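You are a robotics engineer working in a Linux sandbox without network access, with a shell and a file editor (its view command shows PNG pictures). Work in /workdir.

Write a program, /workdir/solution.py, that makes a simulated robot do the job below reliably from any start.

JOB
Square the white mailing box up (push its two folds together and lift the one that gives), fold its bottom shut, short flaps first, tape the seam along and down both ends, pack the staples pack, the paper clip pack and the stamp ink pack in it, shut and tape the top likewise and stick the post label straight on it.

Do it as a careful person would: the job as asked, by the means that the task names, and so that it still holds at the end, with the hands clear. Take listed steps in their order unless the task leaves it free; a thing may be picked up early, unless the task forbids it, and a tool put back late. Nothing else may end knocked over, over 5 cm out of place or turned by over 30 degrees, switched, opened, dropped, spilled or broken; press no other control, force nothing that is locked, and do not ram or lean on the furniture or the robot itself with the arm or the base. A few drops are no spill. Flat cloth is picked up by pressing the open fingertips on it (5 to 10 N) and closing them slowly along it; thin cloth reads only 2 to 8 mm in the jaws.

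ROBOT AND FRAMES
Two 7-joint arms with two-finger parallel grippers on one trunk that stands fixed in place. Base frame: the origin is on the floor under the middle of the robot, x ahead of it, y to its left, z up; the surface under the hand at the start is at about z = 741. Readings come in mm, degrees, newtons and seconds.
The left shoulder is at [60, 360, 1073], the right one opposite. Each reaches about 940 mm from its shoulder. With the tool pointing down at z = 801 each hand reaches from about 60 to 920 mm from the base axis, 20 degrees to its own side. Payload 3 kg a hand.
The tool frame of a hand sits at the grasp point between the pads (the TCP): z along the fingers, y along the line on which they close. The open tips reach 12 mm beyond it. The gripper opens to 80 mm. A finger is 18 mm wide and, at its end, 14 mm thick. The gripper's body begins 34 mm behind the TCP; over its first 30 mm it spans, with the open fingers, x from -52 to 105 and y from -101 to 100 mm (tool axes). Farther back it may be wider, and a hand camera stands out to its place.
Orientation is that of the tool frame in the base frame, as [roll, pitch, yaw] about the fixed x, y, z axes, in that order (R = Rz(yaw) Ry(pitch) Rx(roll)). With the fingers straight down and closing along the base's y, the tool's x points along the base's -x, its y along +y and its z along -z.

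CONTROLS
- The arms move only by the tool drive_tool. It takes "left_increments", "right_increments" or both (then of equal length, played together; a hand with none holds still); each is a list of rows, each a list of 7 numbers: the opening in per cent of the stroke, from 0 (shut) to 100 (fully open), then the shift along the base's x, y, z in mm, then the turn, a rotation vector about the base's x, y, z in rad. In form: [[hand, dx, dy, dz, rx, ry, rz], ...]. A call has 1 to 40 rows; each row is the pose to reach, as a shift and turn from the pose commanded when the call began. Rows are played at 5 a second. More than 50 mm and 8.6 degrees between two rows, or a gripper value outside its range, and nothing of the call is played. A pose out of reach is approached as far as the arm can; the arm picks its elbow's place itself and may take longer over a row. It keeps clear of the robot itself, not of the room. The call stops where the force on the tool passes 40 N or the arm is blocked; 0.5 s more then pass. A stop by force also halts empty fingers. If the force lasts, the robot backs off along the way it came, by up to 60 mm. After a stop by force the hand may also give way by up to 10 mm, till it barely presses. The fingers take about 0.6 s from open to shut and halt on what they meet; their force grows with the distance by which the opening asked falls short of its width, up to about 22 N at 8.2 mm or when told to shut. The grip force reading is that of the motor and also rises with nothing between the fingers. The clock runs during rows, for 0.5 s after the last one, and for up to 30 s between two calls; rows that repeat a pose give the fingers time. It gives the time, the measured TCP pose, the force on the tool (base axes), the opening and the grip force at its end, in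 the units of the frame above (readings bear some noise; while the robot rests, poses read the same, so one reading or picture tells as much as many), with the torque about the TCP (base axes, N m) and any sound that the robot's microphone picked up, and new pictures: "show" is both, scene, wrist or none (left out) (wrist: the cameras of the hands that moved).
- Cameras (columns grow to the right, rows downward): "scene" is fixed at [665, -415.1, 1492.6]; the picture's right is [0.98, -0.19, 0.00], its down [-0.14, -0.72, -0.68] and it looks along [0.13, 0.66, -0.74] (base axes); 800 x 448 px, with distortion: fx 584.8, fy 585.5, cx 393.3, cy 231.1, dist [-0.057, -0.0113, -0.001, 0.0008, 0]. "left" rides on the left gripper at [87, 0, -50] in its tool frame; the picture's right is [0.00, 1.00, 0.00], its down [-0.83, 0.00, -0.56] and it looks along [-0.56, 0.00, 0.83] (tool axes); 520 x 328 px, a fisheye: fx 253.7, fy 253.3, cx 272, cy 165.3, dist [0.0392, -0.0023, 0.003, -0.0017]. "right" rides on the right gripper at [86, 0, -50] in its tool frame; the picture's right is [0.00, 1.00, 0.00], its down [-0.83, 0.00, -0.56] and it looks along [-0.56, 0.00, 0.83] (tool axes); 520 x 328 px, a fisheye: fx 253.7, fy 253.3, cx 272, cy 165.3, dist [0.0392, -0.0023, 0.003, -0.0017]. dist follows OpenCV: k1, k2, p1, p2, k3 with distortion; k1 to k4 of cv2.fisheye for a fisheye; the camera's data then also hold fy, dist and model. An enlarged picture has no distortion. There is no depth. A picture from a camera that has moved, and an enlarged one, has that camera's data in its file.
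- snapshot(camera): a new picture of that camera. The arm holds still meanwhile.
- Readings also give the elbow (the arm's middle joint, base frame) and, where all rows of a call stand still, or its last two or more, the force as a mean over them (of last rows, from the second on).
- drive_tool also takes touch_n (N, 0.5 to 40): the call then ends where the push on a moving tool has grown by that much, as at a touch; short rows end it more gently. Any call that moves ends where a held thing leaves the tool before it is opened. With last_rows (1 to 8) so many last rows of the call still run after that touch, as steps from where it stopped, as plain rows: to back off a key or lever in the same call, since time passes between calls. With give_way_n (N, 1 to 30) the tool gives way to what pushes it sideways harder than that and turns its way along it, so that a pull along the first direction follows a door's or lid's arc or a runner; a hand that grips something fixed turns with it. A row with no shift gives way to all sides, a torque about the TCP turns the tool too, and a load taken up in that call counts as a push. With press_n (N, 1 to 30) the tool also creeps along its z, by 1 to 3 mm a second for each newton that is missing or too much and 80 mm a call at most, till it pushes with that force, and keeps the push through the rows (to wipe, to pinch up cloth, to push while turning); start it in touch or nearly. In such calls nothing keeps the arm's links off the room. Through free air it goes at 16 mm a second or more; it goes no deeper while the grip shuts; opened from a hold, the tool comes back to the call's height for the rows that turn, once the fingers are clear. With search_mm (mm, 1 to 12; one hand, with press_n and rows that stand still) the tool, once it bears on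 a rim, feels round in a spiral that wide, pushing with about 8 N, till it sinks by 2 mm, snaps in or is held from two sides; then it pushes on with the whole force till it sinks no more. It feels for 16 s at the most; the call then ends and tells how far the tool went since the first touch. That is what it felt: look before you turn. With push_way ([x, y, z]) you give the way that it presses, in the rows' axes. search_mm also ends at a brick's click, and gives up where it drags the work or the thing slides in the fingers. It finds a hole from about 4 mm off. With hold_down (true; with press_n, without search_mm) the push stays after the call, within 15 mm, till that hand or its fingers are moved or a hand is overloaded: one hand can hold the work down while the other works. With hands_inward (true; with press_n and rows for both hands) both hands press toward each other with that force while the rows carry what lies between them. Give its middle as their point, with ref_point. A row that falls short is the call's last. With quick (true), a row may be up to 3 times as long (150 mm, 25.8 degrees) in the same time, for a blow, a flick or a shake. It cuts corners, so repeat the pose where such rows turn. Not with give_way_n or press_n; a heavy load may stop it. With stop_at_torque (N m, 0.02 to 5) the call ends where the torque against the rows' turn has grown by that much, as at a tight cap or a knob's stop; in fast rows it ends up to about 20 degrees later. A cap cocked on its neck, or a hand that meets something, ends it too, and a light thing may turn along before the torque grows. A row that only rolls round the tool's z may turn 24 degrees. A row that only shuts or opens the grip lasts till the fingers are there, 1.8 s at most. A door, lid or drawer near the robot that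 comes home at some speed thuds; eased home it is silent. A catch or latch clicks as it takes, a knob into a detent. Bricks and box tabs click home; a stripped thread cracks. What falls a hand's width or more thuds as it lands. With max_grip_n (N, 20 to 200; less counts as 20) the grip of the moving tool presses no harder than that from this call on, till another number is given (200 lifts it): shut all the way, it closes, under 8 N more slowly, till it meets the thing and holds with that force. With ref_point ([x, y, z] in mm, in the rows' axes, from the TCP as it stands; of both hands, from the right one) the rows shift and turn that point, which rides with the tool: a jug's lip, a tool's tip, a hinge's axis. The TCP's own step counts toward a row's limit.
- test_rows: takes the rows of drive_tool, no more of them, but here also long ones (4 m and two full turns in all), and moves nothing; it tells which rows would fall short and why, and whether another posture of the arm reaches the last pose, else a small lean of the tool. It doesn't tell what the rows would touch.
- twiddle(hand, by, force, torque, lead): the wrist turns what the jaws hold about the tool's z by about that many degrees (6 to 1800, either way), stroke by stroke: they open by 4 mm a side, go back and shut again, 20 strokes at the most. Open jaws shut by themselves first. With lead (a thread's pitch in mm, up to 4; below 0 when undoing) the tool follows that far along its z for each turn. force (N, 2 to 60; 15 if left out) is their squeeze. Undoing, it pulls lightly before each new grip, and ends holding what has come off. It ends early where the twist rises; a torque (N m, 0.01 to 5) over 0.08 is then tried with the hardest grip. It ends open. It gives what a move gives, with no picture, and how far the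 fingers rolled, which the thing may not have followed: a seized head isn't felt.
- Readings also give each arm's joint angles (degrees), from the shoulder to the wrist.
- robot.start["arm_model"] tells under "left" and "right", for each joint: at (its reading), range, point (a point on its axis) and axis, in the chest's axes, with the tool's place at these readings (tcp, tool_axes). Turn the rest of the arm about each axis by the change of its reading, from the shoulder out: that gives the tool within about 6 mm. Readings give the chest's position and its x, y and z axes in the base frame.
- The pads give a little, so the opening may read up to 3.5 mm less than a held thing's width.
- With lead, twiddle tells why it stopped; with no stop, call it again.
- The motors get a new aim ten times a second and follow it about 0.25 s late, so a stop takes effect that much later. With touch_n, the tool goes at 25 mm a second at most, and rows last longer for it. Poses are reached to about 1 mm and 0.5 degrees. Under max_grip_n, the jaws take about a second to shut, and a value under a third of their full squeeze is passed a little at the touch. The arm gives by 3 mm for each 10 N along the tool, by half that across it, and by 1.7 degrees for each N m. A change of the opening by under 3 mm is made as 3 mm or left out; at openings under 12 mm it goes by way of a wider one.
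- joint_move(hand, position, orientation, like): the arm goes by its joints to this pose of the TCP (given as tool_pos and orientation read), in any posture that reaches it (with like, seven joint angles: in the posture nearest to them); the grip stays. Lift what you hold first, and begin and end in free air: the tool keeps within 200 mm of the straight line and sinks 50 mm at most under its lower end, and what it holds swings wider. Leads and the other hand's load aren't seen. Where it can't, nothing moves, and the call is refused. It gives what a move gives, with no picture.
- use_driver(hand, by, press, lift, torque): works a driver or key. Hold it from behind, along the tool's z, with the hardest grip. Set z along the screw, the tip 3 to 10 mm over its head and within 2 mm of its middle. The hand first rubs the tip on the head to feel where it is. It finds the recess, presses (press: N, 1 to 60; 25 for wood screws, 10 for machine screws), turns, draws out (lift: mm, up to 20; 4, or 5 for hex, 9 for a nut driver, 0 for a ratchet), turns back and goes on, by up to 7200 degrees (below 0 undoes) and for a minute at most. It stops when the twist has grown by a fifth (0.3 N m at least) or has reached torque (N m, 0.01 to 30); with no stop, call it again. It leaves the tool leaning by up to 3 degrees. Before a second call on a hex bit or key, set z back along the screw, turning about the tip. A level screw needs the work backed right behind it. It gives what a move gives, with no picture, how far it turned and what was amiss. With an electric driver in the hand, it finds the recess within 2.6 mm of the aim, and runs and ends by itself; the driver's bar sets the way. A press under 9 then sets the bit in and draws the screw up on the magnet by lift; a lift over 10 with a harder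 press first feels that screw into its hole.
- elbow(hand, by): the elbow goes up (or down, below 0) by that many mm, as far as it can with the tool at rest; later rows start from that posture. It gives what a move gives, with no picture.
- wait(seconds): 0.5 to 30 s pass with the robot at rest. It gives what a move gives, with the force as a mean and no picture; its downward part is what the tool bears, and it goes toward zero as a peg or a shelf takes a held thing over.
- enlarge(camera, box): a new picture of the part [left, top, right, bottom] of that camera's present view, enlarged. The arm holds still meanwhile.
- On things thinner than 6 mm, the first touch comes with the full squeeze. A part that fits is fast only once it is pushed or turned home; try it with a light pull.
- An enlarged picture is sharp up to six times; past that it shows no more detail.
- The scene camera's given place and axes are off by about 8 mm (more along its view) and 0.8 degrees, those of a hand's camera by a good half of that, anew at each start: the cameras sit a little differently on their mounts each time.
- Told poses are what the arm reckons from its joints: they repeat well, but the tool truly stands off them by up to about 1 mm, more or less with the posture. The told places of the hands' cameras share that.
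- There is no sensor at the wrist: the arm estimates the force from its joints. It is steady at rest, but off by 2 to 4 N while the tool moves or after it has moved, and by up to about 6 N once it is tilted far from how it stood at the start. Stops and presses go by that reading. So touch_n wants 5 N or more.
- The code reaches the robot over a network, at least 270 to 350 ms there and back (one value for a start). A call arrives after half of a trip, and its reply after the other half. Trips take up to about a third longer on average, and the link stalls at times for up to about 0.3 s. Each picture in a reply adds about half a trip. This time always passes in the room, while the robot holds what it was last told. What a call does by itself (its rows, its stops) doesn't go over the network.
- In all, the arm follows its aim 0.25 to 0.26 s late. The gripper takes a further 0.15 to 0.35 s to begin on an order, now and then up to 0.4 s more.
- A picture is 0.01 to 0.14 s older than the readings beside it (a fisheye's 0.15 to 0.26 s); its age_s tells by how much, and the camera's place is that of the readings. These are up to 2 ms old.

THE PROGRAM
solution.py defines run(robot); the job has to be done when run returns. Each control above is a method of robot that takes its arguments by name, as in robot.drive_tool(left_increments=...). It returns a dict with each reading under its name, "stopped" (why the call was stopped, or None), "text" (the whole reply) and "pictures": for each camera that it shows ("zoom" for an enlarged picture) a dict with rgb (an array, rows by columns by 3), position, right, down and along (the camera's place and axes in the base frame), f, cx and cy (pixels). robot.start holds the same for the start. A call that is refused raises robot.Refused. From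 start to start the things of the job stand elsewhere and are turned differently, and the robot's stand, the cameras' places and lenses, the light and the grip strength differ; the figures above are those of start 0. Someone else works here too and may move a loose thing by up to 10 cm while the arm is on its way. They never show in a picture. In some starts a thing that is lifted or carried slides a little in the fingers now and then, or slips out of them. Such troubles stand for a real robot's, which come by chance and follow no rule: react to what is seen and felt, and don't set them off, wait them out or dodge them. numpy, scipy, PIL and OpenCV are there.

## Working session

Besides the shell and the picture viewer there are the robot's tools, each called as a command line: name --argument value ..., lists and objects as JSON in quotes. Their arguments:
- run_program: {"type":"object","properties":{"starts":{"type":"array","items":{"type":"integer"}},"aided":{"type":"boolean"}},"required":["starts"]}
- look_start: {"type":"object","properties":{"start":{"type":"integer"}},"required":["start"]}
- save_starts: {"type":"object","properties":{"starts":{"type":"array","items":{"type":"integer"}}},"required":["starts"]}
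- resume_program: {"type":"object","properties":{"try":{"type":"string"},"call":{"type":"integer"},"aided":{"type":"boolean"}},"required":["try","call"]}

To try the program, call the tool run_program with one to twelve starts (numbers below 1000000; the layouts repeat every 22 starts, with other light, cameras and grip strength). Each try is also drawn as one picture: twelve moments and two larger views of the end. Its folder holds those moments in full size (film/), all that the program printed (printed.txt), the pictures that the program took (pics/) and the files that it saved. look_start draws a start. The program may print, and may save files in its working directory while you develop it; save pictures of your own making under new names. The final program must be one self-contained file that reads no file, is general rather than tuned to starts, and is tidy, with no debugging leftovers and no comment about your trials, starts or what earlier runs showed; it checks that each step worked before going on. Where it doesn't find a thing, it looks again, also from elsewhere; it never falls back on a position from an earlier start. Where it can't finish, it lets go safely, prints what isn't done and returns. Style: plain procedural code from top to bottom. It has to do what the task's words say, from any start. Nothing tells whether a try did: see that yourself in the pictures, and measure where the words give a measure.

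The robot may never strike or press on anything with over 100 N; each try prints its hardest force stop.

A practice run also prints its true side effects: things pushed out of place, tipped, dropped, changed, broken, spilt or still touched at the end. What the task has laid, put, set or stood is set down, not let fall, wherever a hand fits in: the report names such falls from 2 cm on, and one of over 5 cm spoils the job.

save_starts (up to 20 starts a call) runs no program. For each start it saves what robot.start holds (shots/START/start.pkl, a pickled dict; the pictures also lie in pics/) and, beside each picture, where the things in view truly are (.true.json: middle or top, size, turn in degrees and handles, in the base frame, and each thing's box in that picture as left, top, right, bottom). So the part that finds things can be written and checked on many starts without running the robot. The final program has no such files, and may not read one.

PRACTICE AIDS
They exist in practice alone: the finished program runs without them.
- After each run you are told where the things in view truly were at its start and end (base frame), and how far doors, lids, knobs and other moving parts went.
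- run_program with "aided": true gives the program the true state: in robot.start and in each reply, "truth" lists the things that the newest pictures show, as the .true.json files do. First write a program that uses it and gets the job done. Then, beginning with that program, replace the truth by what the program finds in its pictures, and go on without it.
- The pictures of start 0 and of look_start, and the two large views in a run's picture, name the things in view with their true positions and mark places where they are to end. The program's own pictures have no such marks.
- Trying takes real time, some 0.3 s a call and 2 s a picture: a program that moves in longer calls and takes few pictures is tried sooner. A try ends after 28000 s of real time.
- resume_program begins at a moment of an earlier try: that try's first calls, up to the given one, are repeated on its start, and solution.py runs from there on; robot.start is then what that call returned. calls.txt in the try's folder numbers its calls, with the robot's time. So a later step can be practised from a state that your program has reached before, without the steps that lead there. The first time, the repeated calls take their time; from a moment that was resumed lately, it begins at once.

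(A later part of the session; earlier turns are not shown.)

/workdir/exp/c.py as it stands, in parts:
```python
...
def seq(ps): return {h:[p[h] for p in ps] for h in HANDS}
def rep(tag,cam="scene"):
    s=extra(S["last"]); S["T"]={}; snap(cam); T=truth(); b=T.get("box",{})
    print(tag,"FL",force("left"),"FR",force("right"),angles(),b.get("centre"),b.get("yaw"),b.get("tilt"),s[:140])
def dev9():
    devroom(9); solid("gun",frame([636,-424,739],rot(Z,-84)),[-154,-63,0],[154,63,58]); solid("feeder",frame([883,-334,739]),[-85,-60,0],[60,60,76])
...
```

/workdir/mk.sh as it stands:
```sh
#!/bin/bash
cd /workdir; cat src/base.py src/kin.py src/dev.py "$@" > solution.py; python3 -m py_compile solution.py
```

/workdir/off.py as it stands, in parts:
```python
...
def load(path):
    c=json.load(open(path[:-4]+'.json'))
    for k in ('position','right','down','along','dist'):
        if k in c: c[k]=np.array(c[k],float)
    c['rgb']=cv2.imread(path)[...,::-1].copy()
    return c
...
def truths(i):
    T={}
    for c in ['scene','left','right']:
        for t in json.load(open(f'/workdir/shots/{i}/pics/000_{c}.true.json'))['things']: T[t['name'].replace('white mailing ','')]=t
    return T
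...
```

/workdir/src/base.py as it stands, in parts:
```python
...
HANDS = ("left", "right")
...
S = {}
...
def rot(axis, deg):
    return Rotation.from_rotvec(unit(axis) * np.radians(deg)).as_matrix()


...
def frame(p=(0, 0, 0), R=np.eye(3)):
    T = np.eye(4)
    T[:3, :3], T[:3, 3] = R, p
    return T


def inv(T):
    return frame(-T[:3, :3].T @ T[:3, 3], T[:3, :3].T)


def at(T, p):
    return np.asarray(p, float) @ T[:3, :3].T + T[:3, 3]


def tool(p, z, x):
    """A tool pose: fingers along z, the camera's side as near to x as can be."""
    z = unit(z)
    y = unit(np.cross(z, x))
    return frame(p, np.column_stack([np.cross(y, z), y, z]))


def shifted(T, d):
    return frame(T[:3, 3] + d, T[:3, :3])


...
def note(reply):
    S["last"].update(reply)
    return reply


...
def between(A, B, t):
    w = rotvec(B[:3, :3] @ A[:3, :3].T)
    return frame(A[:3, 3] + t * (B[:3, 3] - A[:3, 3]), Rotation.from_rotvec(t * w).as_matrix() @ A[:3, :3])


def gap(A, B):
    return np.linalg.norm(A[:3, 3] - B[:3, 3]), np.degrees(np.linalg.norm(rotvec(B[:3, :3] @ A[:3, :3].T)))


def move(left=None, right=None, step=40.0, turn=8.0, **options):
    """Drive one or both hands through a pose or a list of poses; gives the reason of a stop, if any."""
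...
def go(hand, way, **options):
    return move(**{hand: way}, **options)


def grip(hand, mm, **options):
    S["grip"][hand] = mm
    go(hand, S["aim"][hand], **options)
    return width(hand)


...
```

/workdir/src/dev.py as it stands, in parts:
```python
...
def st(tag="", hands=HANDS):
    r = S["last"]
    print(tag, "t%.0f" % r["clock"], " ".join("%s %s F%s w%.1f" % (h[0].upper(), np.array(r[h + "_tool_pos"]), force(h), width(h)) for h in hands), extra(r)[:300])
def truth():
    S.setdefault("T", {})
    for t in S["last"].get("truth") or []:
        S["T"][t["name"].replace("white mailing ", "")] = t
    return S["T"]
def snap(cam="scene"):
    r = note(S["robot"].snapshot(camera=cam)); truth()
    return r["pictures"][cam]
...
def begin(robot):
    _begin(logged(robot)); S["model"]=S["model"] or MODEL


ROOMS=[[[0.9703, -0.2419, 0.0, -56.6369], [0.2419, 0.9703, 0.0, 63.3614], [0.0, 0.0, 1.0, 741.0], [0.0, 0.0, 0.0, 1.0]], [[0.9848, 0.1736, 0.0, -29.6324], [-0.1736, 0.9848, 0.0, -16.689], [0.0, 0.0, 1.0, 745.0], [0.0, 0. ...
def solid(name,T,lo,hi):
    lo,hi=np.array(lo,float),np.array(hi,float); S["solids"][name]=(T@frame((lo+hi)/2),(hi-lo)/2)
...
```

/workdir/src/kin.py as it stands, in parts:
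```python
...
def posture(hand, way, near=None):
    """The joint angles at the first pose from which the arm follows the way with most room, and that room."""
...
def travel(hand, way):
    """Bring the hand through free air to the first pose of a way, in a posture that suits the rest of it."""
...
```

```bash
cd /workdir
cat > exp/e17.py <<'E'
def run(robot):
    begin(robot); dev9(); S["grip"]={"left":70,"right":70}
    zt=739.3; B=frame([648.5,-14.3,zt],rot(Z,-1.5))
    solid("box",B,[-113,-79,0],[113,79,178])
    def P(f,r,t=15,pre=0):
        out={}
        for h,s in (("left",1),("right",-1)):
            o=s*Y; a=np.radians(f)
            T=tool([0,0,0],-o*np.sin(np.radians(t))-Z*np.cos(np.radians(t)),o)
            out[h]=B@shifted(T,77*o+102.5*Z+r*(o*np.sin(a)+Z*np.cos(a))+(1.5-pre)*(-o*np.cos(a)+Z*np.sin(a))-at(T,[9,0,12]))
        return out
    way=[P(0,100,pre=-18),P(0,48,pre=-18)]+[P(f,48,pre=2) for f in (15,30,45,60,75,90,105)]
    for h in HANDS: travel(h,seq(way)[h])
    move(**way[1],step=15); move(**seq(way[2:]),step=8); rep("spread"); note(robot.wait(seconds=5))
    move(**seq([P(f,48) for f in (90,75,60,45,30)]+[P(10,100)]),step=10); rep("rel")
    travel("right",tool([480,-260,1020],-Z,-X))
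    del S["solids"]["packs"]
    for name,p,yaw,size,y,side,z in (("staples pack",(779,320),-85,(75,45,35),35,1,3),("paper clip pack",(869,321),-95,(65,48,30),-39,-1,3),("stamp ink pack",(826,226),-1,(70,36,36),35,1,38)):
        S["grip"]["left"]=size[1]+24; go("left",S["aim"]["left"])
        G=tool([-6,0,size[2]-6],rot(Y,-30)@-Z,X)
        put=B@frame([0,y,z],rot(Z,90*side))@G
        opts=[frame([*p,zt+8],rot(Z,yaw+k))@G for k in (0,180)]
        rooms=[posture("left",[shifted(o,80*Z),o])[1] for o in opts]; print(rooms)
        o=opts[np.argmax(rooms)]
        travel("left",[shifted(o,80*Z),o]); go("left",o,step=20); print(grip("left",0)); go("left",shifted(o,100*Z)); st()
        S["load"]["left"]=[(0,0,10,42)]
        travel("left",[shifted(put,190*Z),put]); go("left",shifted(put,60*Z),step=20); rep("60"); go("left",shifted(put,25*Z),step=8); rep("25"); go("left",shifted(put,1*Z),step=5); rep("0"); print(S["T"].get(name,{}).get("centre")); snap("left")
        grip("left",size[1]+10); S["load"]={}; go("left",shifted(put,60*Z),step=10); go("left",shifted(put,190*Z)); snap("left"); print(S["T"].get(name,{}).get("centre"))
    rep("end")
E
./mk.sh exp/c.py exp/e17.py
```

```text
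(no output)
```

resume_program --try "041_start9" --call 209 --aided true

```text
start 9: the program crashed; ended at 510 s after 42 calls; force stops 0; side effects: none; picture: runs/042_start9/film.png
truly, at the start (base frame, mm): white mailing box middle [712.0, 3.0, 740.0], turned -101.0 degrees; staples pack middle [779.0, 320.0, 764.0], turned -85.0 degrees; white mailing box inside top [669.0, 11.0, 817.0], turned -101.0 degrees; paper clip pack middle [869.0, 321.0, 762.0], turned -95.0 degrees; stamp ink pack middle [826.0, 226.0, 765.0], turned -1.0 degrees; post label middle [850.0, -333.0, 814.0], turned -92.0 degrees; white mailing box back bottom flap middle [597.0, -127.0, 750.0], turned to 0.0 degrees (shut 90.0, open 0.0); white mailing box back wall middle [684.0, -144.0, 750.0], turned to 178.0 degrees (shut 90.0, open 0.0); red tape gun middle [636.0, -424.0, 768.0], turned -84.0 degrees; white mailing box back top flap middle [771.0, -161.0, 750.0], turned to 0.0 degrees (shut 90.0, open 0.0); white mailing box left bottom flap middle [636.0, 54.0, 747.0], turned to 0.0 degrees (shut 90.0, open 0.0); white mailing box front bottom flap middle [625.0, 20.0, 740.0], turned to 0.0 degrees (shut 90.0, open 0.0); label feeder middle [883.0, -334.0, 776.0], turned -92.0 degrees; white mailing box left wall middle [719.0, 37.0, 747.0], turned to 2.0 degrees (shut 90.0, open 0.0); order board middle [825.0, 281.0, 743.0], turned -89.0 degrees
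truly, at the end (base frame, mm): white mailing box middle [646.0, 62.0, 791.0], turned -2.0 degrees; staples pack middle [649.0, 21.0, 760.0], turned -92.0 degrees; white mailing box inside top [644.0, -15.0, 746.0], turned -2.0 degrees; paper clip pack middle [869.0, 321.0, 762.0], turned -95.0 degrees; stamp ink pack middle [826.0, 226.0, 765.0], turned -1.0 degrees; post label middle [850.0, -333.0, 814.0], turned -92.0 degrees; white mailing box front top flap middle [647.0, 96.0, 860.0], turned to -61.3 degrees (shut 90.0, open 0.0); white mailing box right top flap middle [759.0, -18.0, 876.0], turned to 0.0 degrees (shut 90.0, open 0.0); white mailing box left top flap middle [535.0, -12.0, 876.0], turned to 0.1 degrees (shut 90.0, open 0.0); white mailing box back top flap middle [647.0, -125.0, 860.0], turned to -61.1 degrees (shut 90.0, open 0.0); white mailing box back wall middle [648.0, -92.0, 791.0], turned to 92.5 degrees (shut 90.0, open 0.0); white mailing box right wall middle [759.0, -18.0, 791.0], turned to 87.5 degrees (shut 90.0, open 0.0); white mailing box left wall middle [535.0, -12.0, 791.0], turned to 87.5 degrees (shut 90.0, open 0.0); white mailing box front bottom flap middle [645.0, 24.0, 741.0], turned to 90.4 degrees (shut 90.0, open 0.0); white mailing box right bottom flap middle [721.0, -18.0, 748.0], turned to 95.2 degrees (shut 90.0, open 0.0); white mailing box left bottom flap middle [573.0, -11.0, 748.0], turned to 95.6 degrees (shut 90.0, open 0.0)
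truly, parts that move: white mailing box back bottom flap turns from 90 (shut) to 0 (open) degrees: 0 at the start, 0 to 90.5 on the way, 90.4 at the end; white mailing box back wall turns from 90 (shut) to 0 (open) degrees: 178 at the start, 92.5 to 178 on the way, 92.5 at the end; white mailing box back top flap turns from 90 (shut) to 0 (open) degrees: 0 at the start, -104.6 to 0.9 on the way, -61.1 at the end; white mailing box left bottom flap turns from 90 (shut) to 0 (open) degrees: 0 at the start, 0 to 98.7 on the way, 95.6 at the end; white mailing box front bottom flap turns from 90 (shut) to 0 (open) degrees: 0 at the start, 0 to 90.5 on the way, 90.4 at the end; white mailing box left wall turns from 90 (shut) to 0 (open) degrees: 2 at the start, 2 to 87.5 on the way, 87.5 at the end; white mailing box right bottom flap turns from 90 (shut) to 0 (open) degrees: 98.3 at the start, 95.2 to 98.3 on the way, 95.2 at the end; white mailing box right wall turns from 90 (shut) to 0 (open) degrees: 87.4 at the start, 87.4 to 87.5 on the way, 87.5 at the end
[[  4.   27.7   1.6 108.6  72.3  81.7  73.1]
 [ -6.   22.8  32.8  95.2   3.7  62.9 -57.8]] free 22 ends 22
travel right [-14.2  29.5  42.2 107.3  -8.3  43.8 -59.8] room 35
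route [[  1.6  34.7  -1.7 105.3  76.6  86.6  69.4]
 [-36.7  11.1  50.  111.9   6.1  57.8 -78.9]] free 15 ends 15
spread FL [-0.7  1.5  6.2] FR [-2.1  0.6  6.8] babof=90.4 fbof=90.5 lbof=96.1 rbof=95.5 batf=-104.2 ftf=-104.4 ltf=0.1 rtf=0 baw=92.5 rw=87.5 [646.0, 62.0, 791.0] -1.0 90 
rel FL [-0.8  1.1 -0.3] FR [-0.2  0.   0.5] babof=90.4 fbof=90.4 rbof=95.2 batf=-61.2 ftf=-61.3 ltf=0.1 rtf=0 baw=92.5 lw=87.5 rw=87.5 [646.0, 62.0, 791.0] -2.0 90 
travel right [-65.9 -56.7  70.  139.9  53.9  76.4 -27.4] room 34
[np.float64(33.74914066336871), np.float64(37.591320477078)]
travel left [  8.8  50.9   2.   73.6 -33.1  67.9 -58.6] room 38
route [[ -6.7  24.1  30.3 101.    0.7  52.9 -70.8]
 [  8.5  50.9   1.9  72.2 -32.6  70.2 -61. ]] free 25 ends 25
44.2
 t487 L [778.9 314.  876.6] F[-1.1  0.9 -2.9] w44.2 R [ 480.  -260.2 1020.4] F[-0.6 -0.5  0.6] w70.1 
travel left [  2.   59.3  62.1  69.2 -66.7 104.3 -32.6] room -2
route [[ 10.8  46.7   3.1  75.7 -35.3  68.3 -61.6]
 [  8.9  43.7  60.5  49.3 -62.8 127.1 -47.7]] free -7 ends -7
60 FL [-0.9 -0.4 -2.6] FR [-0.2 -0.1  0.8] babof=90.4 fbof=90.4 lbof=95.6 rbof=95.2 batf=-61.2 ftf=-61.3 ltf=0.1 rtf=0 lw=87.5 rw=87.5 [646.0, 62.0, 791.0] -2.0 90 
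25 FL [-1.1 -0.1 -1.7] FR [-0.1 -0.4  0.9] babof=90.4 fbof=90.4 lbof=95.6 rbof=95.2 batf=-61.2 ftf=-61.3 ltf=0.1 rtf=0 baw=92.5 lw=87.5 rw=87.5 [646.0, 62.0, 791.0] -2.0 90 
0 FL [-0.1  0.2 -0.5] FR [-0.1 -0.5  0.9] babof=90.4 fbof=90.4 lbof=95.6 rbof=95.2 batf=-61.1 ftf=-61.3 ltf=0.1 rtf=0 baw=92.5 lw=87.5 rw=87.5 [646.0, 62.0, 791.0] -2.0 90 
[649.0, 21.0, 760.0]
[649.0, 21.0, 760.0]
[np.float64(-23.90688142524317), np.float64(-16.22225480161696)]
travel left [  6.2  81.2  17.8  21.9 -48.   82.8 -77.2] room -16
Traceback (most recent call last):
  File "solution.py", line 420, in run
    travel("left",[shifted(o,80*Z),o]); go("left",o,step=20); print(grip("left",0)); go("left",shifted(o,100*Z)); st()
    ~~~~~~^^^^^^^^^^^^^^^^^^^^^^^^^^^^
  File "solution.py", line 287, in travel
    raise Trouble("the %s arm cannot reach its work" % hand)
<run_path>.Trouble: the left arm cannot reach its work
```

```bash
cd /workdir
cat > exp/e18.py <<'E'
def run(robot):
    begin(robot); dev9(); S["grip"]={"left":70,"right":70}
    zt=739.3; B=frame([647,-14.7,zt],rot(Z,-1.5))
    solid("box",B,[-113,-79,0],[113,79,178])
    del S["solids"]["packs"]
    for name,p,yaw,size,y,side,z in (("paper clip pack",(869,321),-5,(48,65,30),-38,-1,3),("stamp ink pack",(826,226),-1,(70,36,36),35,1,38)):
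        S["grip"]["left"]=min(80,size[1]+24); go("left",S["aim"]["left"])
        G=tool([-6,0,size[2]-6],rot(Y,-30)@-Z,X)
        put=B@frame([0,y,z],rot(Z,90*side))@G
        o=frame([*p,zt+8],rot(Z,yaw))@G
        travel("left",[shifted(o,80*Z),o]); snap("left"); go("left",o,step=20); print(grip("left",0)); go("left",shifted(o,100*Z)); st()
        S["load"]["left"]=[(0,0,10,42)]
        travel("left",[shifted(put,190*Z),put]); snap("left"); go("left",shifted(put,60*Z),step=20); go("left",shifted(put,25*Z),step=8); go("left",shifted(put,1*Z),step=5); rep("0"); print(S["T"].get(name,{}).get("centre"))
        grip("left",size[1]+10); S["load"]={}; go("left",shifted(put,60*Z),step=10); go("left",shifted(put,190*Z)); snap("left"); print(S["T"].get(name,{}).get("centre"))
    travel("left",tool([520,300,1020],-Z,-X))
    S["grip"]["right"]=30; go("right",S["aim"]["right"])
    B1=frame([650,-10,zt],rot(Z,90)); G=tool([-111.5,0,158],-Z,Y)
    way=[shifted(B@G,60*Z)]+[between(B,B1,t)@G for t in np.linspace(0,1,10)]
    travel("right",way); go("right",way[1],step=15); print(grip("right",0)); go("right",way[2:],step=20,turn=6); grip("right",30); go("right",shifted(way[-1],60*Z)); rep("yaw")
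    solid("box",B1,[-113,-79,0],[113,79,178])
    S["grip"]={"left":80,"right":80}; move(left=S["aim"]["left"],right=S["aim"]["right"])
    c=B1[:3,3]+52*Z
    def P(d,hh,t=15):
        out={}
        for h,s in (("left",1),("right",-1)):
            o=s*Y
            T=tool([0,0,0],-o*np.sin(np.radians(t))-Z*np.cos(np.radians(t)),-X)
            out[h]=shifted(T,c+(111.5-d)*o+(47+hh)*Z-at(T,[0,-40*s,12]))
        return out
    pol=lambda f,r: (r*np.sin(np.radians(f)),r*np.cos(np.radians(f)))
    way=[P(-50,100),P(-25,48),P(0,42),P(15,28),P(24,10),P(26,-5),P(26,-18),P(20,-28),P(*pol(155,35))]
    for h in HANDS[::-1]: travel(h,seq(way)[h])
    move(**seq(way[1:]),step=6); rep(155); note(robot.wait(seconds=10))
    move(**seq([P(24,-24),P(28,-5),P(26,20),P(0,90)]),step=8); rep("rel")
E
./mk.sh exp/c.py exp/e18.py; tail -1 runs/042*/calls.txt
```

```text
251 510.0 s drive_tool
```

resume_program --try "042_start9" --call 251 --aided true

```text
start 9: the program crashed; ended at 528 s after 10 calls; force stops 0; side effects: ct clips is still touched; picture: runs/043_start9/film.png
truly, at the start (base frame, mm): white mailing box middle [712.0, 3.0, 740.0], turned -101.0 degrees; staples pack middle [779.0, 320.0, 764.0], turned -85.0 degrees; white mailing box inside top [669.0, 11.0, 817.0], turned -101.0 degrees; paper clip pack middle [869.0, 321.0, 762.0], turned -95.0 degrees; stamp ink pack middle [826.0, 226.0, 765.0], turned -1.0 degrees; post label middle [850.0, -333.0, 814.0], turned -92.0 degrees; white mailing box back bottom flap middle [597.0, -127.0, 750.0], turned to 0.0 degrees (shut 90.0, open 0.0); white mailing box back wall middle [684.0, -144.0, 750.0], turned to 178.0 degrees (shut 90.0, open 0.0); red tape gun middle [636.0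, -424.0, 768.0], turned -84.0 degrees; white mailing box back top flap middle [771.0, -161.0, 750.0], turned to 0.0 degrees (shut 90.0, open 0.0); white mailing box left bottom flap middle [636.0, 54.0, 747.0], turned to 0.0 degrees (shut 90.0, open 0.0); white mailing box front bottom flap middle [625.0, 20.0, 740.0], turned to 0.0 degrees (shut 90.0, open 0.0); label feeder middle [883.0, -334.0, 776.0], turned -92.0 degrees; white mailing box left wall middle [719.0, 37.0, 747.0], turned to 2.0 degrees (shut 90.0, open 0.0); order board middle [825.0, 281.0, 743.0], turned -89.0 degrees
truly, at the end (base frame, mm): white mailing box middle [646.0, 62.0, 791.0], turned -2.0 degrees; staples pack middle [649.0, 21.0, 760.0], turned -92.0 degrees; white mailing box inside top [644.0, -15.0, 746.0], turned -2.0 degrees; paper clip pack middle [869.0, 321.0, 862.0], turned -95.0 degrees; stamp ink pack middle [826.0, 226.0, 765.0], turned -1.0 degrees; post label middle [850.0, -333.0, 814.0], turned -92.0 degrees; order board middle [825.0, 281.0, 743.0], turned -89.0 degrees; white mailing box back top flap middle [647.0, -125.0, 860.0], turned to -61.1 degrees (shut 90.0, open 0.0); white mailing box left top flap middle [535.0, -12.0, 876.0], turned to 0.1 degrees (shut 90.0, open 0.0); white mailing box front top flap middle [647.0, 96.0, 860.0], turned to -61.3 degrees (shut 90.0, open 0.0); white mailing box back wall middle [648.0, -92.0, 791.0], turned to 92.5 degrees (shut 90.0, open 0.0); white mailing box left wall middle [535.0, -12.0, 791.0], turned to 87.5 degrees (shut 90.0, open 0.0); white mailing box right top flap middle [759.0, -18.0, 876.0], turned to 0.0 degrees (shut 90.0, open 0.0); red tape gun middle [636.0, -425.0, 768.0], turned -84.0 degrees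; white mailing box right wall middle [759.0, -18.0, 791.0], turned to 87.5 degrees (shut 90.0, open 0.0); copier paper ream middle [1203.0, 397.0, 765.0], turned -90.0 degrees
truly, parts that move: white mailing box back bottom flap turns from 90 (shut) to 0 (open) degrees: 0 at the start, 0 to 90.4 on the way, 90.4 at the end; white mailing box back wall turns from 90 (shut) to 0 (open) degrees: 178 at the start, 92.5 to 178 on the way, 92.5 at the end; white mailing box back top flap turns from 90 (shut) to 0 (open) degrees: 0 at the start, -104.6 to 0.9 on the way, -61.1 at the end; white mailing box left bottom flap turns from 90 (shut) to 0 (open) degrees: 0 at the start, 0 to 96.4 on the way, 95.6 at the end; white mailing box front bottom flap turns from 90 (shut) to 0 (open) degrees: 0 at the start, 0 to 90.5 on the way, 90.4 at the end; white mailing box left wall turns from 90 (shut) to 0 (open) degrees: 2 at the start, 2 to 87.5 on the way, 87.5 at the end; white mailing box front top flap turns from 90 (shut) to 0 (open) degrees: 0.2 at the start, -104.7 to 0.2 on the way, -61.3 at the end; white mailing box left top flap turns from 90 (shut) to 0 (open) degrees: 0.1 at the start, 0.1 to 0.1 on the way, 0.1 at the end
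travel left [  -1.6   51.5    4.9   84.7   -6.2   14.1 -179. ] room 28
route [[  -5.1   58.1   58.2   54.7  -61.7  111.2  -33.3]
 [  -8.    43.4    8.    92.2    0.6   31.5 -183.1]] free 32 ends 32
65.0
 t528 L [862.6 321.8 870.8] F[ 0.2  0.4 -1.3] w65.0 R [ 480.3 -260.1 1020.4] F[ 1.   1.2 -0.4] w70.1 
travel left [  1.2  34.6  34.3  99.9  13.2  36.9 107.1] room -13
Traceback (most recent call last):
  File "solution.py", line 408, in run
    travel("left",[shifted(put,190*Z),put]); snap("left"); go("left",shifted(put,60*Z),step=20); go("left",shifted(put,25*Z),step=8); go("left",shifted(put,1*Z),step=5); rep("0"); print(S["T"].get(name,{}).get("centre"))
    ~~~~~~^^^^^^^^^^^^^^^^^^^^^^^^^^^^^^^^^
  File "solution.py", line 287, in travel
    raise Trouble("the %s arm cannot reach its work" % hand)
<run_path>.Trouble: the left arm cannot reach its work
```

```bash
cd /workdir && cat > t.py <<'E'
exec(open('off.py').read())
for i in range(22):
    T=truths(i); R=np.array(ROOMS[i]); sl=np.array([60,360.]); sr=np.array([60,-360.])
    out=[]
    for p in ((797,299),(889,299),(842,204)):
        d=at(R,[*p,0])[:2]-sl; out.append("%4.0f/%3.0f"%(np.linalg.norm(d),np.degrees(np.arctan2(*(d@R[:2,:2])[::-1]))))
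    l=T.get('post label'); s=""
    if l:
        d=np.array(l['centre'][:2])-sr; s="label %4.0f az %3.0f axis %3.0f"%(np.linalg.norm(d),np.degrees(np.arctan2(d[1],d[0])),l['yaw']+90)
    g=T.get('red tape gun'); 
    if g: s+=" gun %s %.0f"%(at(inv(R),g['centre'])[:2].round(),g['yaw']-np.degrees(np.arctan2(R[1,0],R[0,0])))
    print(i,"rob",inv(R)[:2,3].round(),"yaw %3.0f"%-np.degrees(np.arctan2(R[1,0],R[0,0])),"mid y %4.0f"%at(inv(R),[640,0,0])[1],*out,s)
E
python3 t.py
```

```text
0 rob [ 40. -75.] yaw -14 mid y -230  613/  4  705/  3  659/ -5 label  853 az  21 axis  14
1 rob [26. 22.] yaw  10 mid y  133  779/ -6  871/ -6  839/-13 label  652 az -11 axis -31 gun [ 618. -413.] -91
2 rob [35. 26.] yaw  -8 mid y  -64  656/ -7  748/ -6  718/-14 label  779 az   5 axis   1 gun [ 685. -434.] -93
3 rob [28. -3.] yaw  11 mid y  119  782/ -5  873/ -4  839/-11 label  701 az  -8 axis  18 gun [ 680. -422.] -75
4 rob [-2.  0.] yaw  -0 mid y    0  742/ -5  833/ -4  799/-11 label  766 az   1 axis   0
5 rob [ 32. -63.] yaw   2 mid y  -41  718/  0  810/  0  769/ -7 label  765 az  -2 axis  19
6 rob [29. 12.] yaw   3 mid y   46  731/ -6  822/ -5  791/-12 label  751 az  -0 axis  -4 gun [ 641. -410.] -89
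7 rob [ 31. -51.] yaw  15 mid y  115  801/ -1  893/ -1  853/ -7 label  659 az -11 axis -43 gun [ 681. -473.] -95
8 rob [-45.  61.] yaw -18 mid y -137  679/ -7  770/ -6  741/-14 label  885 az  12 axis   1
9 rob [12. -8.] yaw  -1 mid y  -19  720/ -4  812/ -4  778/-11 label  790 az   2 axis  -2 gun [ 641. -443.] -85
10 rob [  33. -152.] yaw -12 mid y -285  640/ 10  731/  9  675/  1 label  845 az  23 axis  27 gun [ 657. -458.] -92
11 rob [-13.  66.] yaw   6 mid y  133  799/ -9  890/ -8  863/-15 label  731 az  -8 axis   7 gun [ 650. -377.] -88
12 rob [13. 17.] yaw  -3 mid y  -16  709/ -6  801/ -5  769/-13 label  797 az   3 axis  -1 gun [ 657. -395.] -73
13 rob [18. -8.] yaw  12 mid y  125  797/ -4  889/ -4  854/-10 label  725 az -14 axis  -9 gun [ 719. -403.] -99
14 rob [ 1. -9.] yaw   3 mid y   24  757/ -4  849/ -4  814/-11 label  765 az  -1 axis  22 gun [ 649. -433.] -82
15 rob [ 44. -17.] yaw  10 mid y   94  758/ -4  850/ -3  814/-10 label  692 az  -6 axis -29 gun [ 697. -444.] -94
16 rob [ -8. -21.] yaw -16 mid y -198  648/ -1  740/ -1  701/ -9 label  882 az  17 axis  -3 gun [ 626. -427.] -91
17 rob [-4. 87.] yaw   1 mid y   98  762/-11  853/-10  829/-17 label  712 az -10 axis -15
18 rob [ 21. -39.] yaw  11 mid y   83  786/ -2  878/ -2  839/ -8 label  717 az -11 axis -31 gun [ 676. -418.] -81
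19 rob [35. 26.] yaw   4 mid y   71  732/ -7  824/ -6  794/-14 label  737 az  -4 axis -31 gun [ 670. -415.] -93
20 rob [ 41. -34.] yaw   9 mid y   66  753/ -2  845/ -2  808/ -9 label  708 az  -4 axis  19 gun [ 725. -386.] -86
21 rob [-10.  90.] yaw  -5 mid y   34  730/-11  821/-10  798/-17 label  772 az  -0 axis  20 gun [ 630. -401.] -92
```

```bash
cd /workdir
python3 - <<'E'
s=open('/workdir/exp/e18.py').read()
i=s.index('    S["grip"]={"left":80,"right":80}')
s='''def run(robot):
    begin(robot); dev9(); S["grip"]={"left":70,"right":70}
    zt=739.3; B=frame([647,-14.7,zt],rot(Z,-1.5))
    solid("box",B,[-113,-79,0],[113,79,178]); solid("wings",B,[-113,-145,100],[113,145,140])
    move(left=shifted(S["aim"]["left"],[0,180,50]),right=shifted(S["aim"]["right"],40*Z))
    S["grip"]["right"]=30; go("right",S["aim"]["right"])
    B1=frame([650,10,zt],rot(Z,90)); G=tool([-111.5,0,158],-Z,Y)
    way=[shifted(B@G,60*Z)]+[between(B,B1,t)@G for t in np.linspace(0,1,10)]
    travel("right",way); go("right",way[1],step=15); print(grip("right",0)); go("right",way[2:],step=20,turn=6); grip("right",30); go("right",shifted(way[-1],70*Z)); go("right",shifted(way[-1],[-60,-160,100])); rep("yaw")
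    T=truth(); c=(np.array(T["box"]["centre"])+T["box back wall"]["centre"])/2; B=B1=frame([*c[:2],zt],rot(Z,T["box"]["yaw"]+1.2)); print(c)
    solid("box",B,[-113,-79,0],[113,79,100]); solid("wings",B,[-113,-145,100],[113,145,120])
    del S["solids"]["packs"]
    for name,p,yaw,size,y,off,t,z in (("paper clip pack",(869,321),-5,(48,65,30),48,-8,35,3),("staples pack",(779,320),95,(75,45,35),-19.5,26,20,3),("stamp ink pack",(826,226),-1,(70,36,36),3,5,27,38)):
        S["grip"]["left"]=min(80,size[1]+24); go("left",S["aim"]["left"])
        G=tool([off,0,size[2]-3],rot(Y,-t)@-Z,X)
        put=B@frame([0,-y,z],rot(Z,-90))@G
        o=frame([*p,zt+8],rot(Z,yaw))@G
        travel("left",[shifted(o,[-50,0,80]),o]); snap("left"); go("left",o,step=20); print(grip("left",0)); go("left",shifted(o,[0,0,50])); go("left",shifted(o,[-100,0,200])); st()
        S["load"]["left"]=[(0,0,10,42)]
        travel("left",[shifted(put,200*Z),put]); snap("left"); go("left",shifted(put,60*Z),step=20); go("left",shifted(put,25*Z),step=8); go("left",shifted(put,1*Z),step=5); rep("0"); print(S["T"].get(name,{}).get("centre"))
        grip("left",size[1]+10); S["load"]={}; go("left",shifted(put,60*Z),step=10); go("left",shifted(put,190*Z)); snap("left"); print(S["T"].get(name,{}).get("centre"))
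    go("left",shifted(S["aim"]["left"],170*Y))
    solid("box",B,[-113,-79,0],[113,79,178])
'''+s[i:]
open('/workdir/exp/e18.py','w').write(s)
E
./mk.sh exp/c.py exp/e18.py; sed -n 218,232p runs/042*/calls.txt | tr '\n' ';'
```

```text
218 451.4 s joint_move;219 452.7 s drive_tool;220 454.4 s drive_tool;221 458.7 s drive_tool;222 459.0 s snapshot;223 465.1 s wait;224 469.2 s drive_tool;225 469.6 s snapshot;226 472.1 s joint_move;227 474.5 s joint_move;228 475.5 s drive_tool;229 476.6 s drive_tool;230 478.4 s joint_move;231 480.3 s joint_move;232 481.4 s drive_tool;
```

resume_program --try "042_start9" --call 225 --aided true

```text
start 9: the program crashed; ended at 499 s after 15 calls; force stops 0; side effects: none; picture: runs/044_start9/film.png
truly, at the start (base frame, mm): white mailing box middle [712.0, 3.0, 740.0], turned -101.0 degrees; staples pack middle [779.0, 320.0, 764.0], turned -85.0 degrees; white mailing box inside top [669.0, 11.0, 817.0], turned -101.0 degrees; paper clip pack middle [869.0, 321.0, 762.0], turned -95.0 degrees; stamp ink pack middle [826.0, 226.0, 765.0], turned -1.0 degrees; post label middle [850.0, -333.0, 814.0], turned -92.0 degrees; white mailing box back bottom flap middle [597.0, -127.0, 750.0], turned to 0.0 degrees (shut 90.0, open 0.0); white mailing box back wall middle [684.0, -144.0, 750.0], turned to 178.0 degrees (shut 90.0, open 0.0); red tape gun middle [636.0, -424.0, 768.0], turned -84.0 degrees; white mailing box back top flap middle [771.0, -161.0, 750.0], turned to 0.0 degrees (shut 90.0, open 0.0); white mailing box left bottom flap middle [636.0, 54.0, 747.0], turned to 0.0 degrees (shut 90.0, open 0.0); white mailing box front bottom flap middle [625.0, 20.0, 740.0], turned to 0.0 degrees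 (shut 90.0, open 0.0); label feeder middle [883.0, -334.0, 776.0], turned -92.0 degrees; white mailing box left wall middle [719.0, 37.0, 747.0], turned to 2.0 degrees (shut 90.0, open 0.0); order board middle [825.0, 281.0, 743.0], turned -89.0 degrees
truly, at the end (base frame, mm): white mailing box middle [578.0, 11.0, 791.0], turned 87.0 degrees; staples pack middle [779.0, 320.0, 764.0], turned -85.0 degrees; white mailing box inside top [655.0, 7.0, 746.0], turned 87.0 degrees; paper clip pack middle [869.0, 321.0, 762.0], turned -95.0 degrees; stamp ink pack middle [826.0, 226.0, 765.0], turned -1.0 degrees; post label middle [850.0, -333.0, 814.0], turned -92.0 degrees; white mailing box right top flap middle [660.0, 122.0, 876.0], turned to 0.0 degrees (shut 90.0, open 0.0); white mailing box left top flap middle [650.0, -101.0, 876.0], turned to 0.0 degrees (shut 90.0, open 0.0); white mailing box right wall middle [660.0, 122.0, 791.0], turned to 87.5 degrees (shut 90.0, open 0.0); white mailing box left wall middle [650.0, -101.0, 791.0], turned to 87.5 degrees (shut 90.0, open 0.0); white mailing box front top flap middle [545.0, 12.0, 860.0], turned to -61.2 degrees (shut 90.0, open 0.0); red tape gun middle [636.0, -425.0, 768.0], turned -84.0 degrees; white mailing box back top flap middle [765.0, 9.0, 860.0], turned to -61.1 degrees (shut 90.0, open 0.0); white mailing box right bottom flap middle [660.0, 84.0, 748.0], turned to 95.1 degrees (shut 90.0, open 0.0); order board middle [825.0, 281.0, 743.0], turned -89.0 degrees; white mailing box left bottom flap middle [650.0, -63.0, 748.0], turned to 95.6 degrees (shut 90.0, open 0.0)
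truly, parts that move: white mailing box back bottom flap turns from 90 (shut) to 0 (open) degrees: 0 at the start, 0 to 90.4 on the way, 90.4 at the end; white mailing box back wall turns from 90 (shut) to 0 (open) degrees: 178 at the start, 92.5 to 178 on the way, 92.5 at the end; white mailing box back top flap turns from 90 (shut) to 0 (open) degrees: 0 at the start, -104.6 to 0.9 on the way, -61.1 at the end; white mailing box left bottom flap turns from 90 (shut) to 0 (open) degrees: 0 at the start, 0 to 96.4 on the way, 95.6 at the end; white mailing box front bottom flap turns from 90 (shut) to 0 (open) degrees: 0 at the start, 0 to 90.5 on the way, 90.4 at the end; white mailing box left wall turns from 90 (shut) to 0 (open) degrees: 2 at the start, 2 to 87.5 on the way, 87.5 at the end; white mailing box front top flap turns from 90 (shut) to 0 (open) degrees: 0.2 at the start, -104.7 to 0.2 on the way, -61.2 at the end; white mailing box left top flap turns from 90 (shut) to 0 (open) degrees: 0.1 at the start, -0 to 0.1 on the way, 0 at the end
travel right [105.9  69.1 -90.2 111.4  70.4  82.7  87.2] room 27
route [[-26.5   9.1  47.7  93.2   6.2  65.6 -64.7]
 [ 91.6  46.1 -88.3  88.7  47.6  98.6  88.2]] free 28 ends 28
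3.4
yaw FL [-0.8  0.9  0.6] FR [1.  0.8 0.5] lbof=95.6 rbof=95.1 batf=-61.1 ftf=-61.2 ltf=0 rtf=0 lw=87.5 rw=87.5 [578.0, 11.0, 791.0] 87.0 90 
Traceback (most recent call last):
  File "solution.py", line 405, in run
    T=truth(); c=(np.array(T["box"]["centre"])+T["box back wall"]["centre"])/2; B=B1=frame([*c[:2],zt],rot(Z,T["box"]["yaw"]+1.2)); print(c)
                                               ~^^^^^^^^^^^^^^^^^
KeyError: 'box back wall'
```

```bash
cd /workdir && python3 tile.py -c 3 -w 480 left; tail -1 runs/044*/calls.txt
```

```text
240 498.2 s snapshotTraceback (most recent call last):
  File "/workdir/tile.py", line 17, in <module>
    m0=cv2.imread(fs[0]); H=int(W*m0.shape[0]/m0.shape[1]); ims=[]
                  ~~^^^
IndexError: list index out of range
```

```bash
cd /workdir && python3 - <<'E'
s=open('/workdir/exp/e18.py').read().split('\n')
i=[k for k,l in enumerate(s) if 'T=truth(); c=' in l][0]
s=s[:2]+['    zt=739.3; B=B1=frame([655,10.3,zt],rot(Z,88))']+s[i+1:]
open('/workdir/exp/e19.py','w').write('\n'.join(s))
E
./mk.sh exp/c.py exp/e19.py
```

```text
(no output)
```

resume_program --try "044_start9" --call 240 --aided true

```text
start 9: the program ran to its end; ended at 630 s after 73 calls; force stops 5, the hardest at 48 N; side effects: ct ink broken; ct box left top is still touched; ct box right top is still touched; picture: runs/045_start9/film.png
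truly, at the start (base frame, mm): white mailing box middle [712.0, 3.0, 740.0], turned -101.0 degrees; staples pack middle [779.0, 320.0, 764.0], turned -85.0 degrees; white mailing box inside top [669.0, 11.0, 817.0], turned -101.0 degrees; paper clip pack middle [869.0, 321.0, 762.0], turned -95.0 degrees; stamp ink pack middle [826.0, 226.0, 765.0], turned -1.0 degrees; post label middle [850.0, -333.0, 814.0], turned -92.0 degrees; white mailing box back bottom flap middle [597.0, -127.0, 750.0], turned to 0.0 degrees (shut 90.0, open 0.0); white mailing box back wall middle [684.0, -144.0, 750.0], turned to 178.0 degrees (shut 90.0, open 0.0); red tape gun middle [636.0, -424.0, 768.0], turned -84.0 degrees; white mailing box back top flap middle [771.0, -161.0, 750.0], turned to 0.0 degrees (shut 90.0, open 0.0); white mailing box left bottom flap middle [636.0, 54.0, 747.0], turned to 0.0 degrees (shut 90.0, open 0.0); white mailing box front bottom flap middle [625.0, 20.0, 740.0], turned to 0.0 degrees (shut 90.0, open 0.0); label feeder middle [883.0, -334.0, 776.0], turned -92.0 degrees; white mailing box left wall middle [719.0, 37.0, 747.0], turned to 2.0 degrees (shut 90.0, open 0.0); order board middle [825.0, 281.0, 743.0], turned -89.0 degrees
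truly, at the end (base frame, mm): white mailing box middle [569.0, -3.0, 791.0], turned 76.0 degrees; staples pack middle [629.0, -11.0, 774.0], turned 177.0 degrees; white mailing box inside top [643.0, -22.0, 746.0], turned 76.0 degrees; paper clip pack middle [690.0, -32.0, 757.0], turned -103.0 degrees; stamp ink pack middle [702.0, -10.0, 807.0], turned 166.0 degrees; post label middle [850.0, -333.0, 814.0], turned -92.0 degrees; white mailing box left top flap middle [623.0, -93.0, 824.0], turned to 111.6 degrees (shut 90.0, open 0.0); white mailing box left wall middle [616.0, -128.0, 791.0], turned to 87.5 degrees (shut 90.0, open 0.0); white mailing box right wall middle [671.0, 89.0, 791.0], turned to 87.5 degrees (shut 90.0, open 0.0); white mailing box right top flap middle [664.0, 55.0, 852.0], turned to 67.7 degrees (shut 90.0, open 0.0); white mailing box left bottom flap middle [624.0, -90.0, 745.0], turned to 90.7 degrees (shut 90.0, open 0.0); white mailing box back wall middle [719.0, -35.0, 791.0], turned to 92.5 degrees (shut 90.0, open 0.0); white mailing box right bottom flap middle [663.0, 52.0, 746.0], turned to 92.5 degrees (shut 90.0, open 0.0); white mailing box back bottom flap middle [682.0, -26.0, 741.0], turned to 90.3 degrees (shut 90.0, open 0.0); white mailing box back top flap middle [751.0, -43.0, 861.0], turned to -60.4 degrees (shut 90.0, open 0.0); white mailing box front bottom flap middle [606.0, -13.0, 741.0], turned to 90.2 degrees (shut 90.0, open 0.0)
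truly, parts that move: white mailing box back bottom flap turns from 90 (shut) to 0 (open) degrees: 0 at the start, 0 to 90.4 on the way, 90.3 at the end; white mailing box back wall turns from 90 (shut) to 0 (open) degrees: 178 at the start, 92.4 to 178 on the way, 92.5 at the end; white mailing box back top flap turns from 90 (shut) to 0 (open) degrees: 0 at the start, -61.2 to 0 on the way, -60.4 at the end; white mailing box left bottom flap turns from 90 (shut) to 0 (open) degrees: 0 at the start, 0 to 95.6 on the way, 90.7 at the end; white mailing box front bottom flap turns from 90 (shut) to 0 (open) degrees: 0 at the start, 0 to 90.4 on the way, 90.2 at the end; white mailing box left wall turns from 90 (shut) to 0 (open) degrees: 2 at the start, 2 to 87.6 on the way, 87.5 at the end; white mailing box front top flap turns from 90 (shut) to 0 (open) degrees: -61.3 at the start, -61.3 to -60.5 on the way, -60.5 at the end; white mailing box right top flap turns from 90 (shut) to 0 (open) degrees: 0 at the start, -23.2 to 67.7 on the way, 67.7 at the end
0.  1.6 1.3] babof=90.4 fbof=90.4 lbof=95.1 rbof=95 batf=-60.9 ltf=0 rtf=-0.3 baw=92.5 lw=87.5 rw=87.5 [582.0, 12.0, 791.0] 87.0 90 the left forearm leant on something, up to 50 N | stopped in row 5 (left hand): the arm was blocked (forearm on something outside); the comm
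[706.0, 5.0, 780.0]
[706.0, 5.0, 760.0]
travel left [  5.9  37.7  -0.7  95.9 -24.4  52.7 -63.7] room 39
44.0
 t545 L [676.1 346.4 979.5] F[-0.6 -0.8 -3.3] w44.0 R [ 589.8 -261.6  997.6] F[-0.4  0.4  0.2] w30.2 
travel left [ -19.8   42.6   62.   101.7  -62.9   52.6 -113.8] room 9
route [[   7.4   17.     1.7  108.2  -25.6   59.4  -68.3]
 [ -25.9   38.    66.4   99.9  -55.8   59.8 -119.9]] free 47 ends 58
0 FL [0.  1.2 3.7] FR [ 0.1 -0.2  1.5] babof=90.4 fbof=90.3 lbof=90.7 rbof=92.5 batf=-60.5 ltf=98.9 rtf=-2.5 baw=92.5 lw=87.5 rw=87.5 [562.0, 20.0, 791.0] 73.0 90 stopped in row 5 (left hand): the force on the tool passed its limit at 46 N (the readings are from after the stop); the commanded pose is n
[635.0, 8.0, 790.0]
[627.0, 6.0, 776.0]
travel left [  -3.5   41.1   13.2  100.6  -41.4   15.5 -138.7] room 30
route [[ -16.7   40.1   56.8  102.9  -60.8   50.3 -114.8]
 [  -7.7   33.3   20.3  102.7  -36.4   21.4 -145.2]] free 35 ends 35
33.8
 t581 L [731.3 226.3 980.2] F[ 0.1 -0.3 -0.6] w32.2 R [ 589.6 -261.4  997.6] F[-0.9  0.6  1.1] w30.2 
travel left [  -3.9   25.3   39.2  106.2  -48.5   38.1 -117.8] room 18
0 FL [0.5 1.2 2.4] FR [-0.3  1.4  1.5] babof=90.3 fbof=90.3 lbof=90.7 rbof=92.5 batf=-60.4 ftf=-60.5 ltf=71.3 rtf=-7.7 baw=92.4 rw=87.6 [565.0, 18.0, 791.0] 73.0 90 stopped in row 5 (left hand): the force on the tool passed its limit at 42 N (the readings are from after the stop); the commanded pose is n
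[661.0, 9.0, 823.0]
[698.0, 6.0, 807.0]
travel right [ 74.   49.4 -74.2 109.1  67.9  71.9 -26.4] room 16
travel left [-21.5  22.5  34.2 115.1   3.4  43.3   7.9] room 19
155 FL [2.2 0.4 5. ] FR [0.5 0.  3.5] babof=90.3 fbof=90.3 lbof=90.7 rbof=92.5 batf=-60.4 ftf=-60.5 ltf=108.1 rtf=67.4 baw=92.5 lw=87.5 rw=87.5 [568.0, -2.0, 791.0] 76.0 90 stopped in row 31 (left hand): the force on the tool passed its limit at 47 N (the readings are from after the stop); the commanded pose is 
rel FL [ 2.1 -0.9  6.2] FR [ 0.8 -0.2  3.1] babof=90.3 fbof=90.2 lbof=90.7 rbof=92.5 batf=-60.4 ltf=111.6 rtf=67.7 baw=92.5 lw=87.5 rw=87.5 [569.0, -3.0, 791.0] 76.0 90 stopped in row 5 (left hand): the force on the tool passed its limit at 48 N (the readings are from after the stop); the commanded pose is n
```

```bash
cd /workdir && python3 tile.py -c 3 -w 480 left; tail -1 runs/045*/calls.txt
```

```text
/workdir/runs/045_start9 9
313 629.1 s snapshot
```

View /workdir/v/a.png

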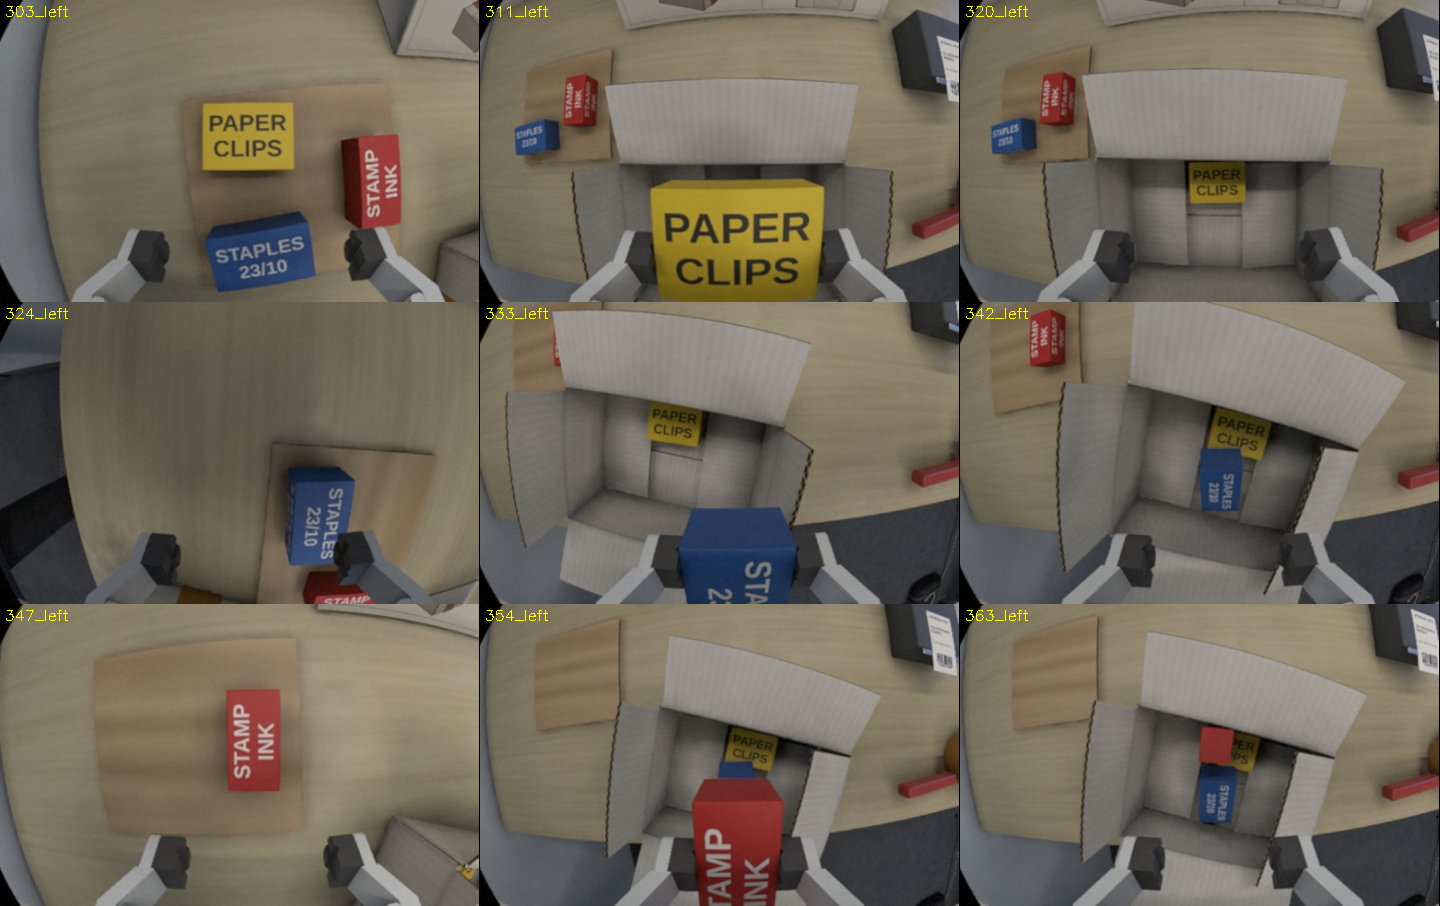

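```bash
cd /workdir && head -12 runs/045*/printed.txt | cut -c1-330; python3 - <<'E'
import pickle,glob,numpy as np
np.set_printoptions(precision=0,suppress=True,linewidth=200)
L=pickle.load(open(glob.glob('/workdir/runs/045*/log.pkl')[0],'rb'))
for i,(q0,A,k,q1,s,e) in enumerate(L[:28]):
    if e: print(i,A['left'][:3,3],np.array(q1['left']),e[:200])
E
python3 tile.py -c 4 -w 400 film
```

```text
travel left [  -0.3   43.6    3.1  102.3   -3.3   -0.9 -180.5] room 28
65.0
 t514 L [760.8 322.3 974.3] F[-0.1  0.1  0.1] w65.0 R [ 589.8 -261.4  997.6] F[0.2 1.2 0.1] w30.2 
travel left [   4.3   30.5   28.   103.2  -63.6   30.  -105.4] room -1
0 FL [-1.2  0.2  0.6] FR [0.  1.6 1.3] babof=90.4 fbof=90.4 lbof=95.1 rbof=95 batf=-60.9 ltf=0 rtf=-0.3 baw=92.5 lw=87.5 rw=87.5 [582.0, 12.0, 791.0] 87.0 90 the left forearm leant on something, up to 50 N | stopped in row 5 (left hand): the arm was blocked (forearm on something outside); the comm
[706.0, 5.0, 780.0]
[706.0, 5.0, 760.0]
travel left [  5.9  37.7  -0.7  95.9 -24.4  52.7 -63.7] room 39
44.0
 t545 L [676.1 346.4 979.5] F[-0.6 -0.8 -3.3] w44.0 R [ 589.8 -261.6  997.6] F[-0.4  0.4  0.2] w30.2 
travel left [ -19.8   42.6   62.   101.7  -62.9   52.6 -113.8] room 9
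route [[   7.4   17.     1.7  108.2  -25.6   59.4  -68.3]
9 [695.   9. 794.] [ 16.  50.  14.  94. -86.  21. -82.] the left forearm leant on something, up to 50 N | stopped in row 5 (left hand): the arm was blocked (forearm on something outside); the commanded pose is now the measured one
10 [698.   6. 792.] [ 16.  50.  14.  94. -86.  21. -82.] the left forearm leant on something, up to 10 N
11 [698.   6. 792.] [ 13.  45.  16.  98. -80.  23. -89.] the left forearm leant on something, up to 8 N
20 [661.  10. 974.] [ -15.   46.   54.  103.  -68.   44. -109.] stopped in row 6 (left hand): the force on the tool passed its limit at 46 N (the readings are from after the stop); the commanded pose is now the measured one
22 [661.  10. 799.] [  -9.   55.   45.   99.  -77.   39. -102.] stopped in row 5 (left hand): the force on the tool passed its limit at 46 N (the readings are from after the stop); the commanded pose is now the measured one
/workdir/runs/045_start9 12
```

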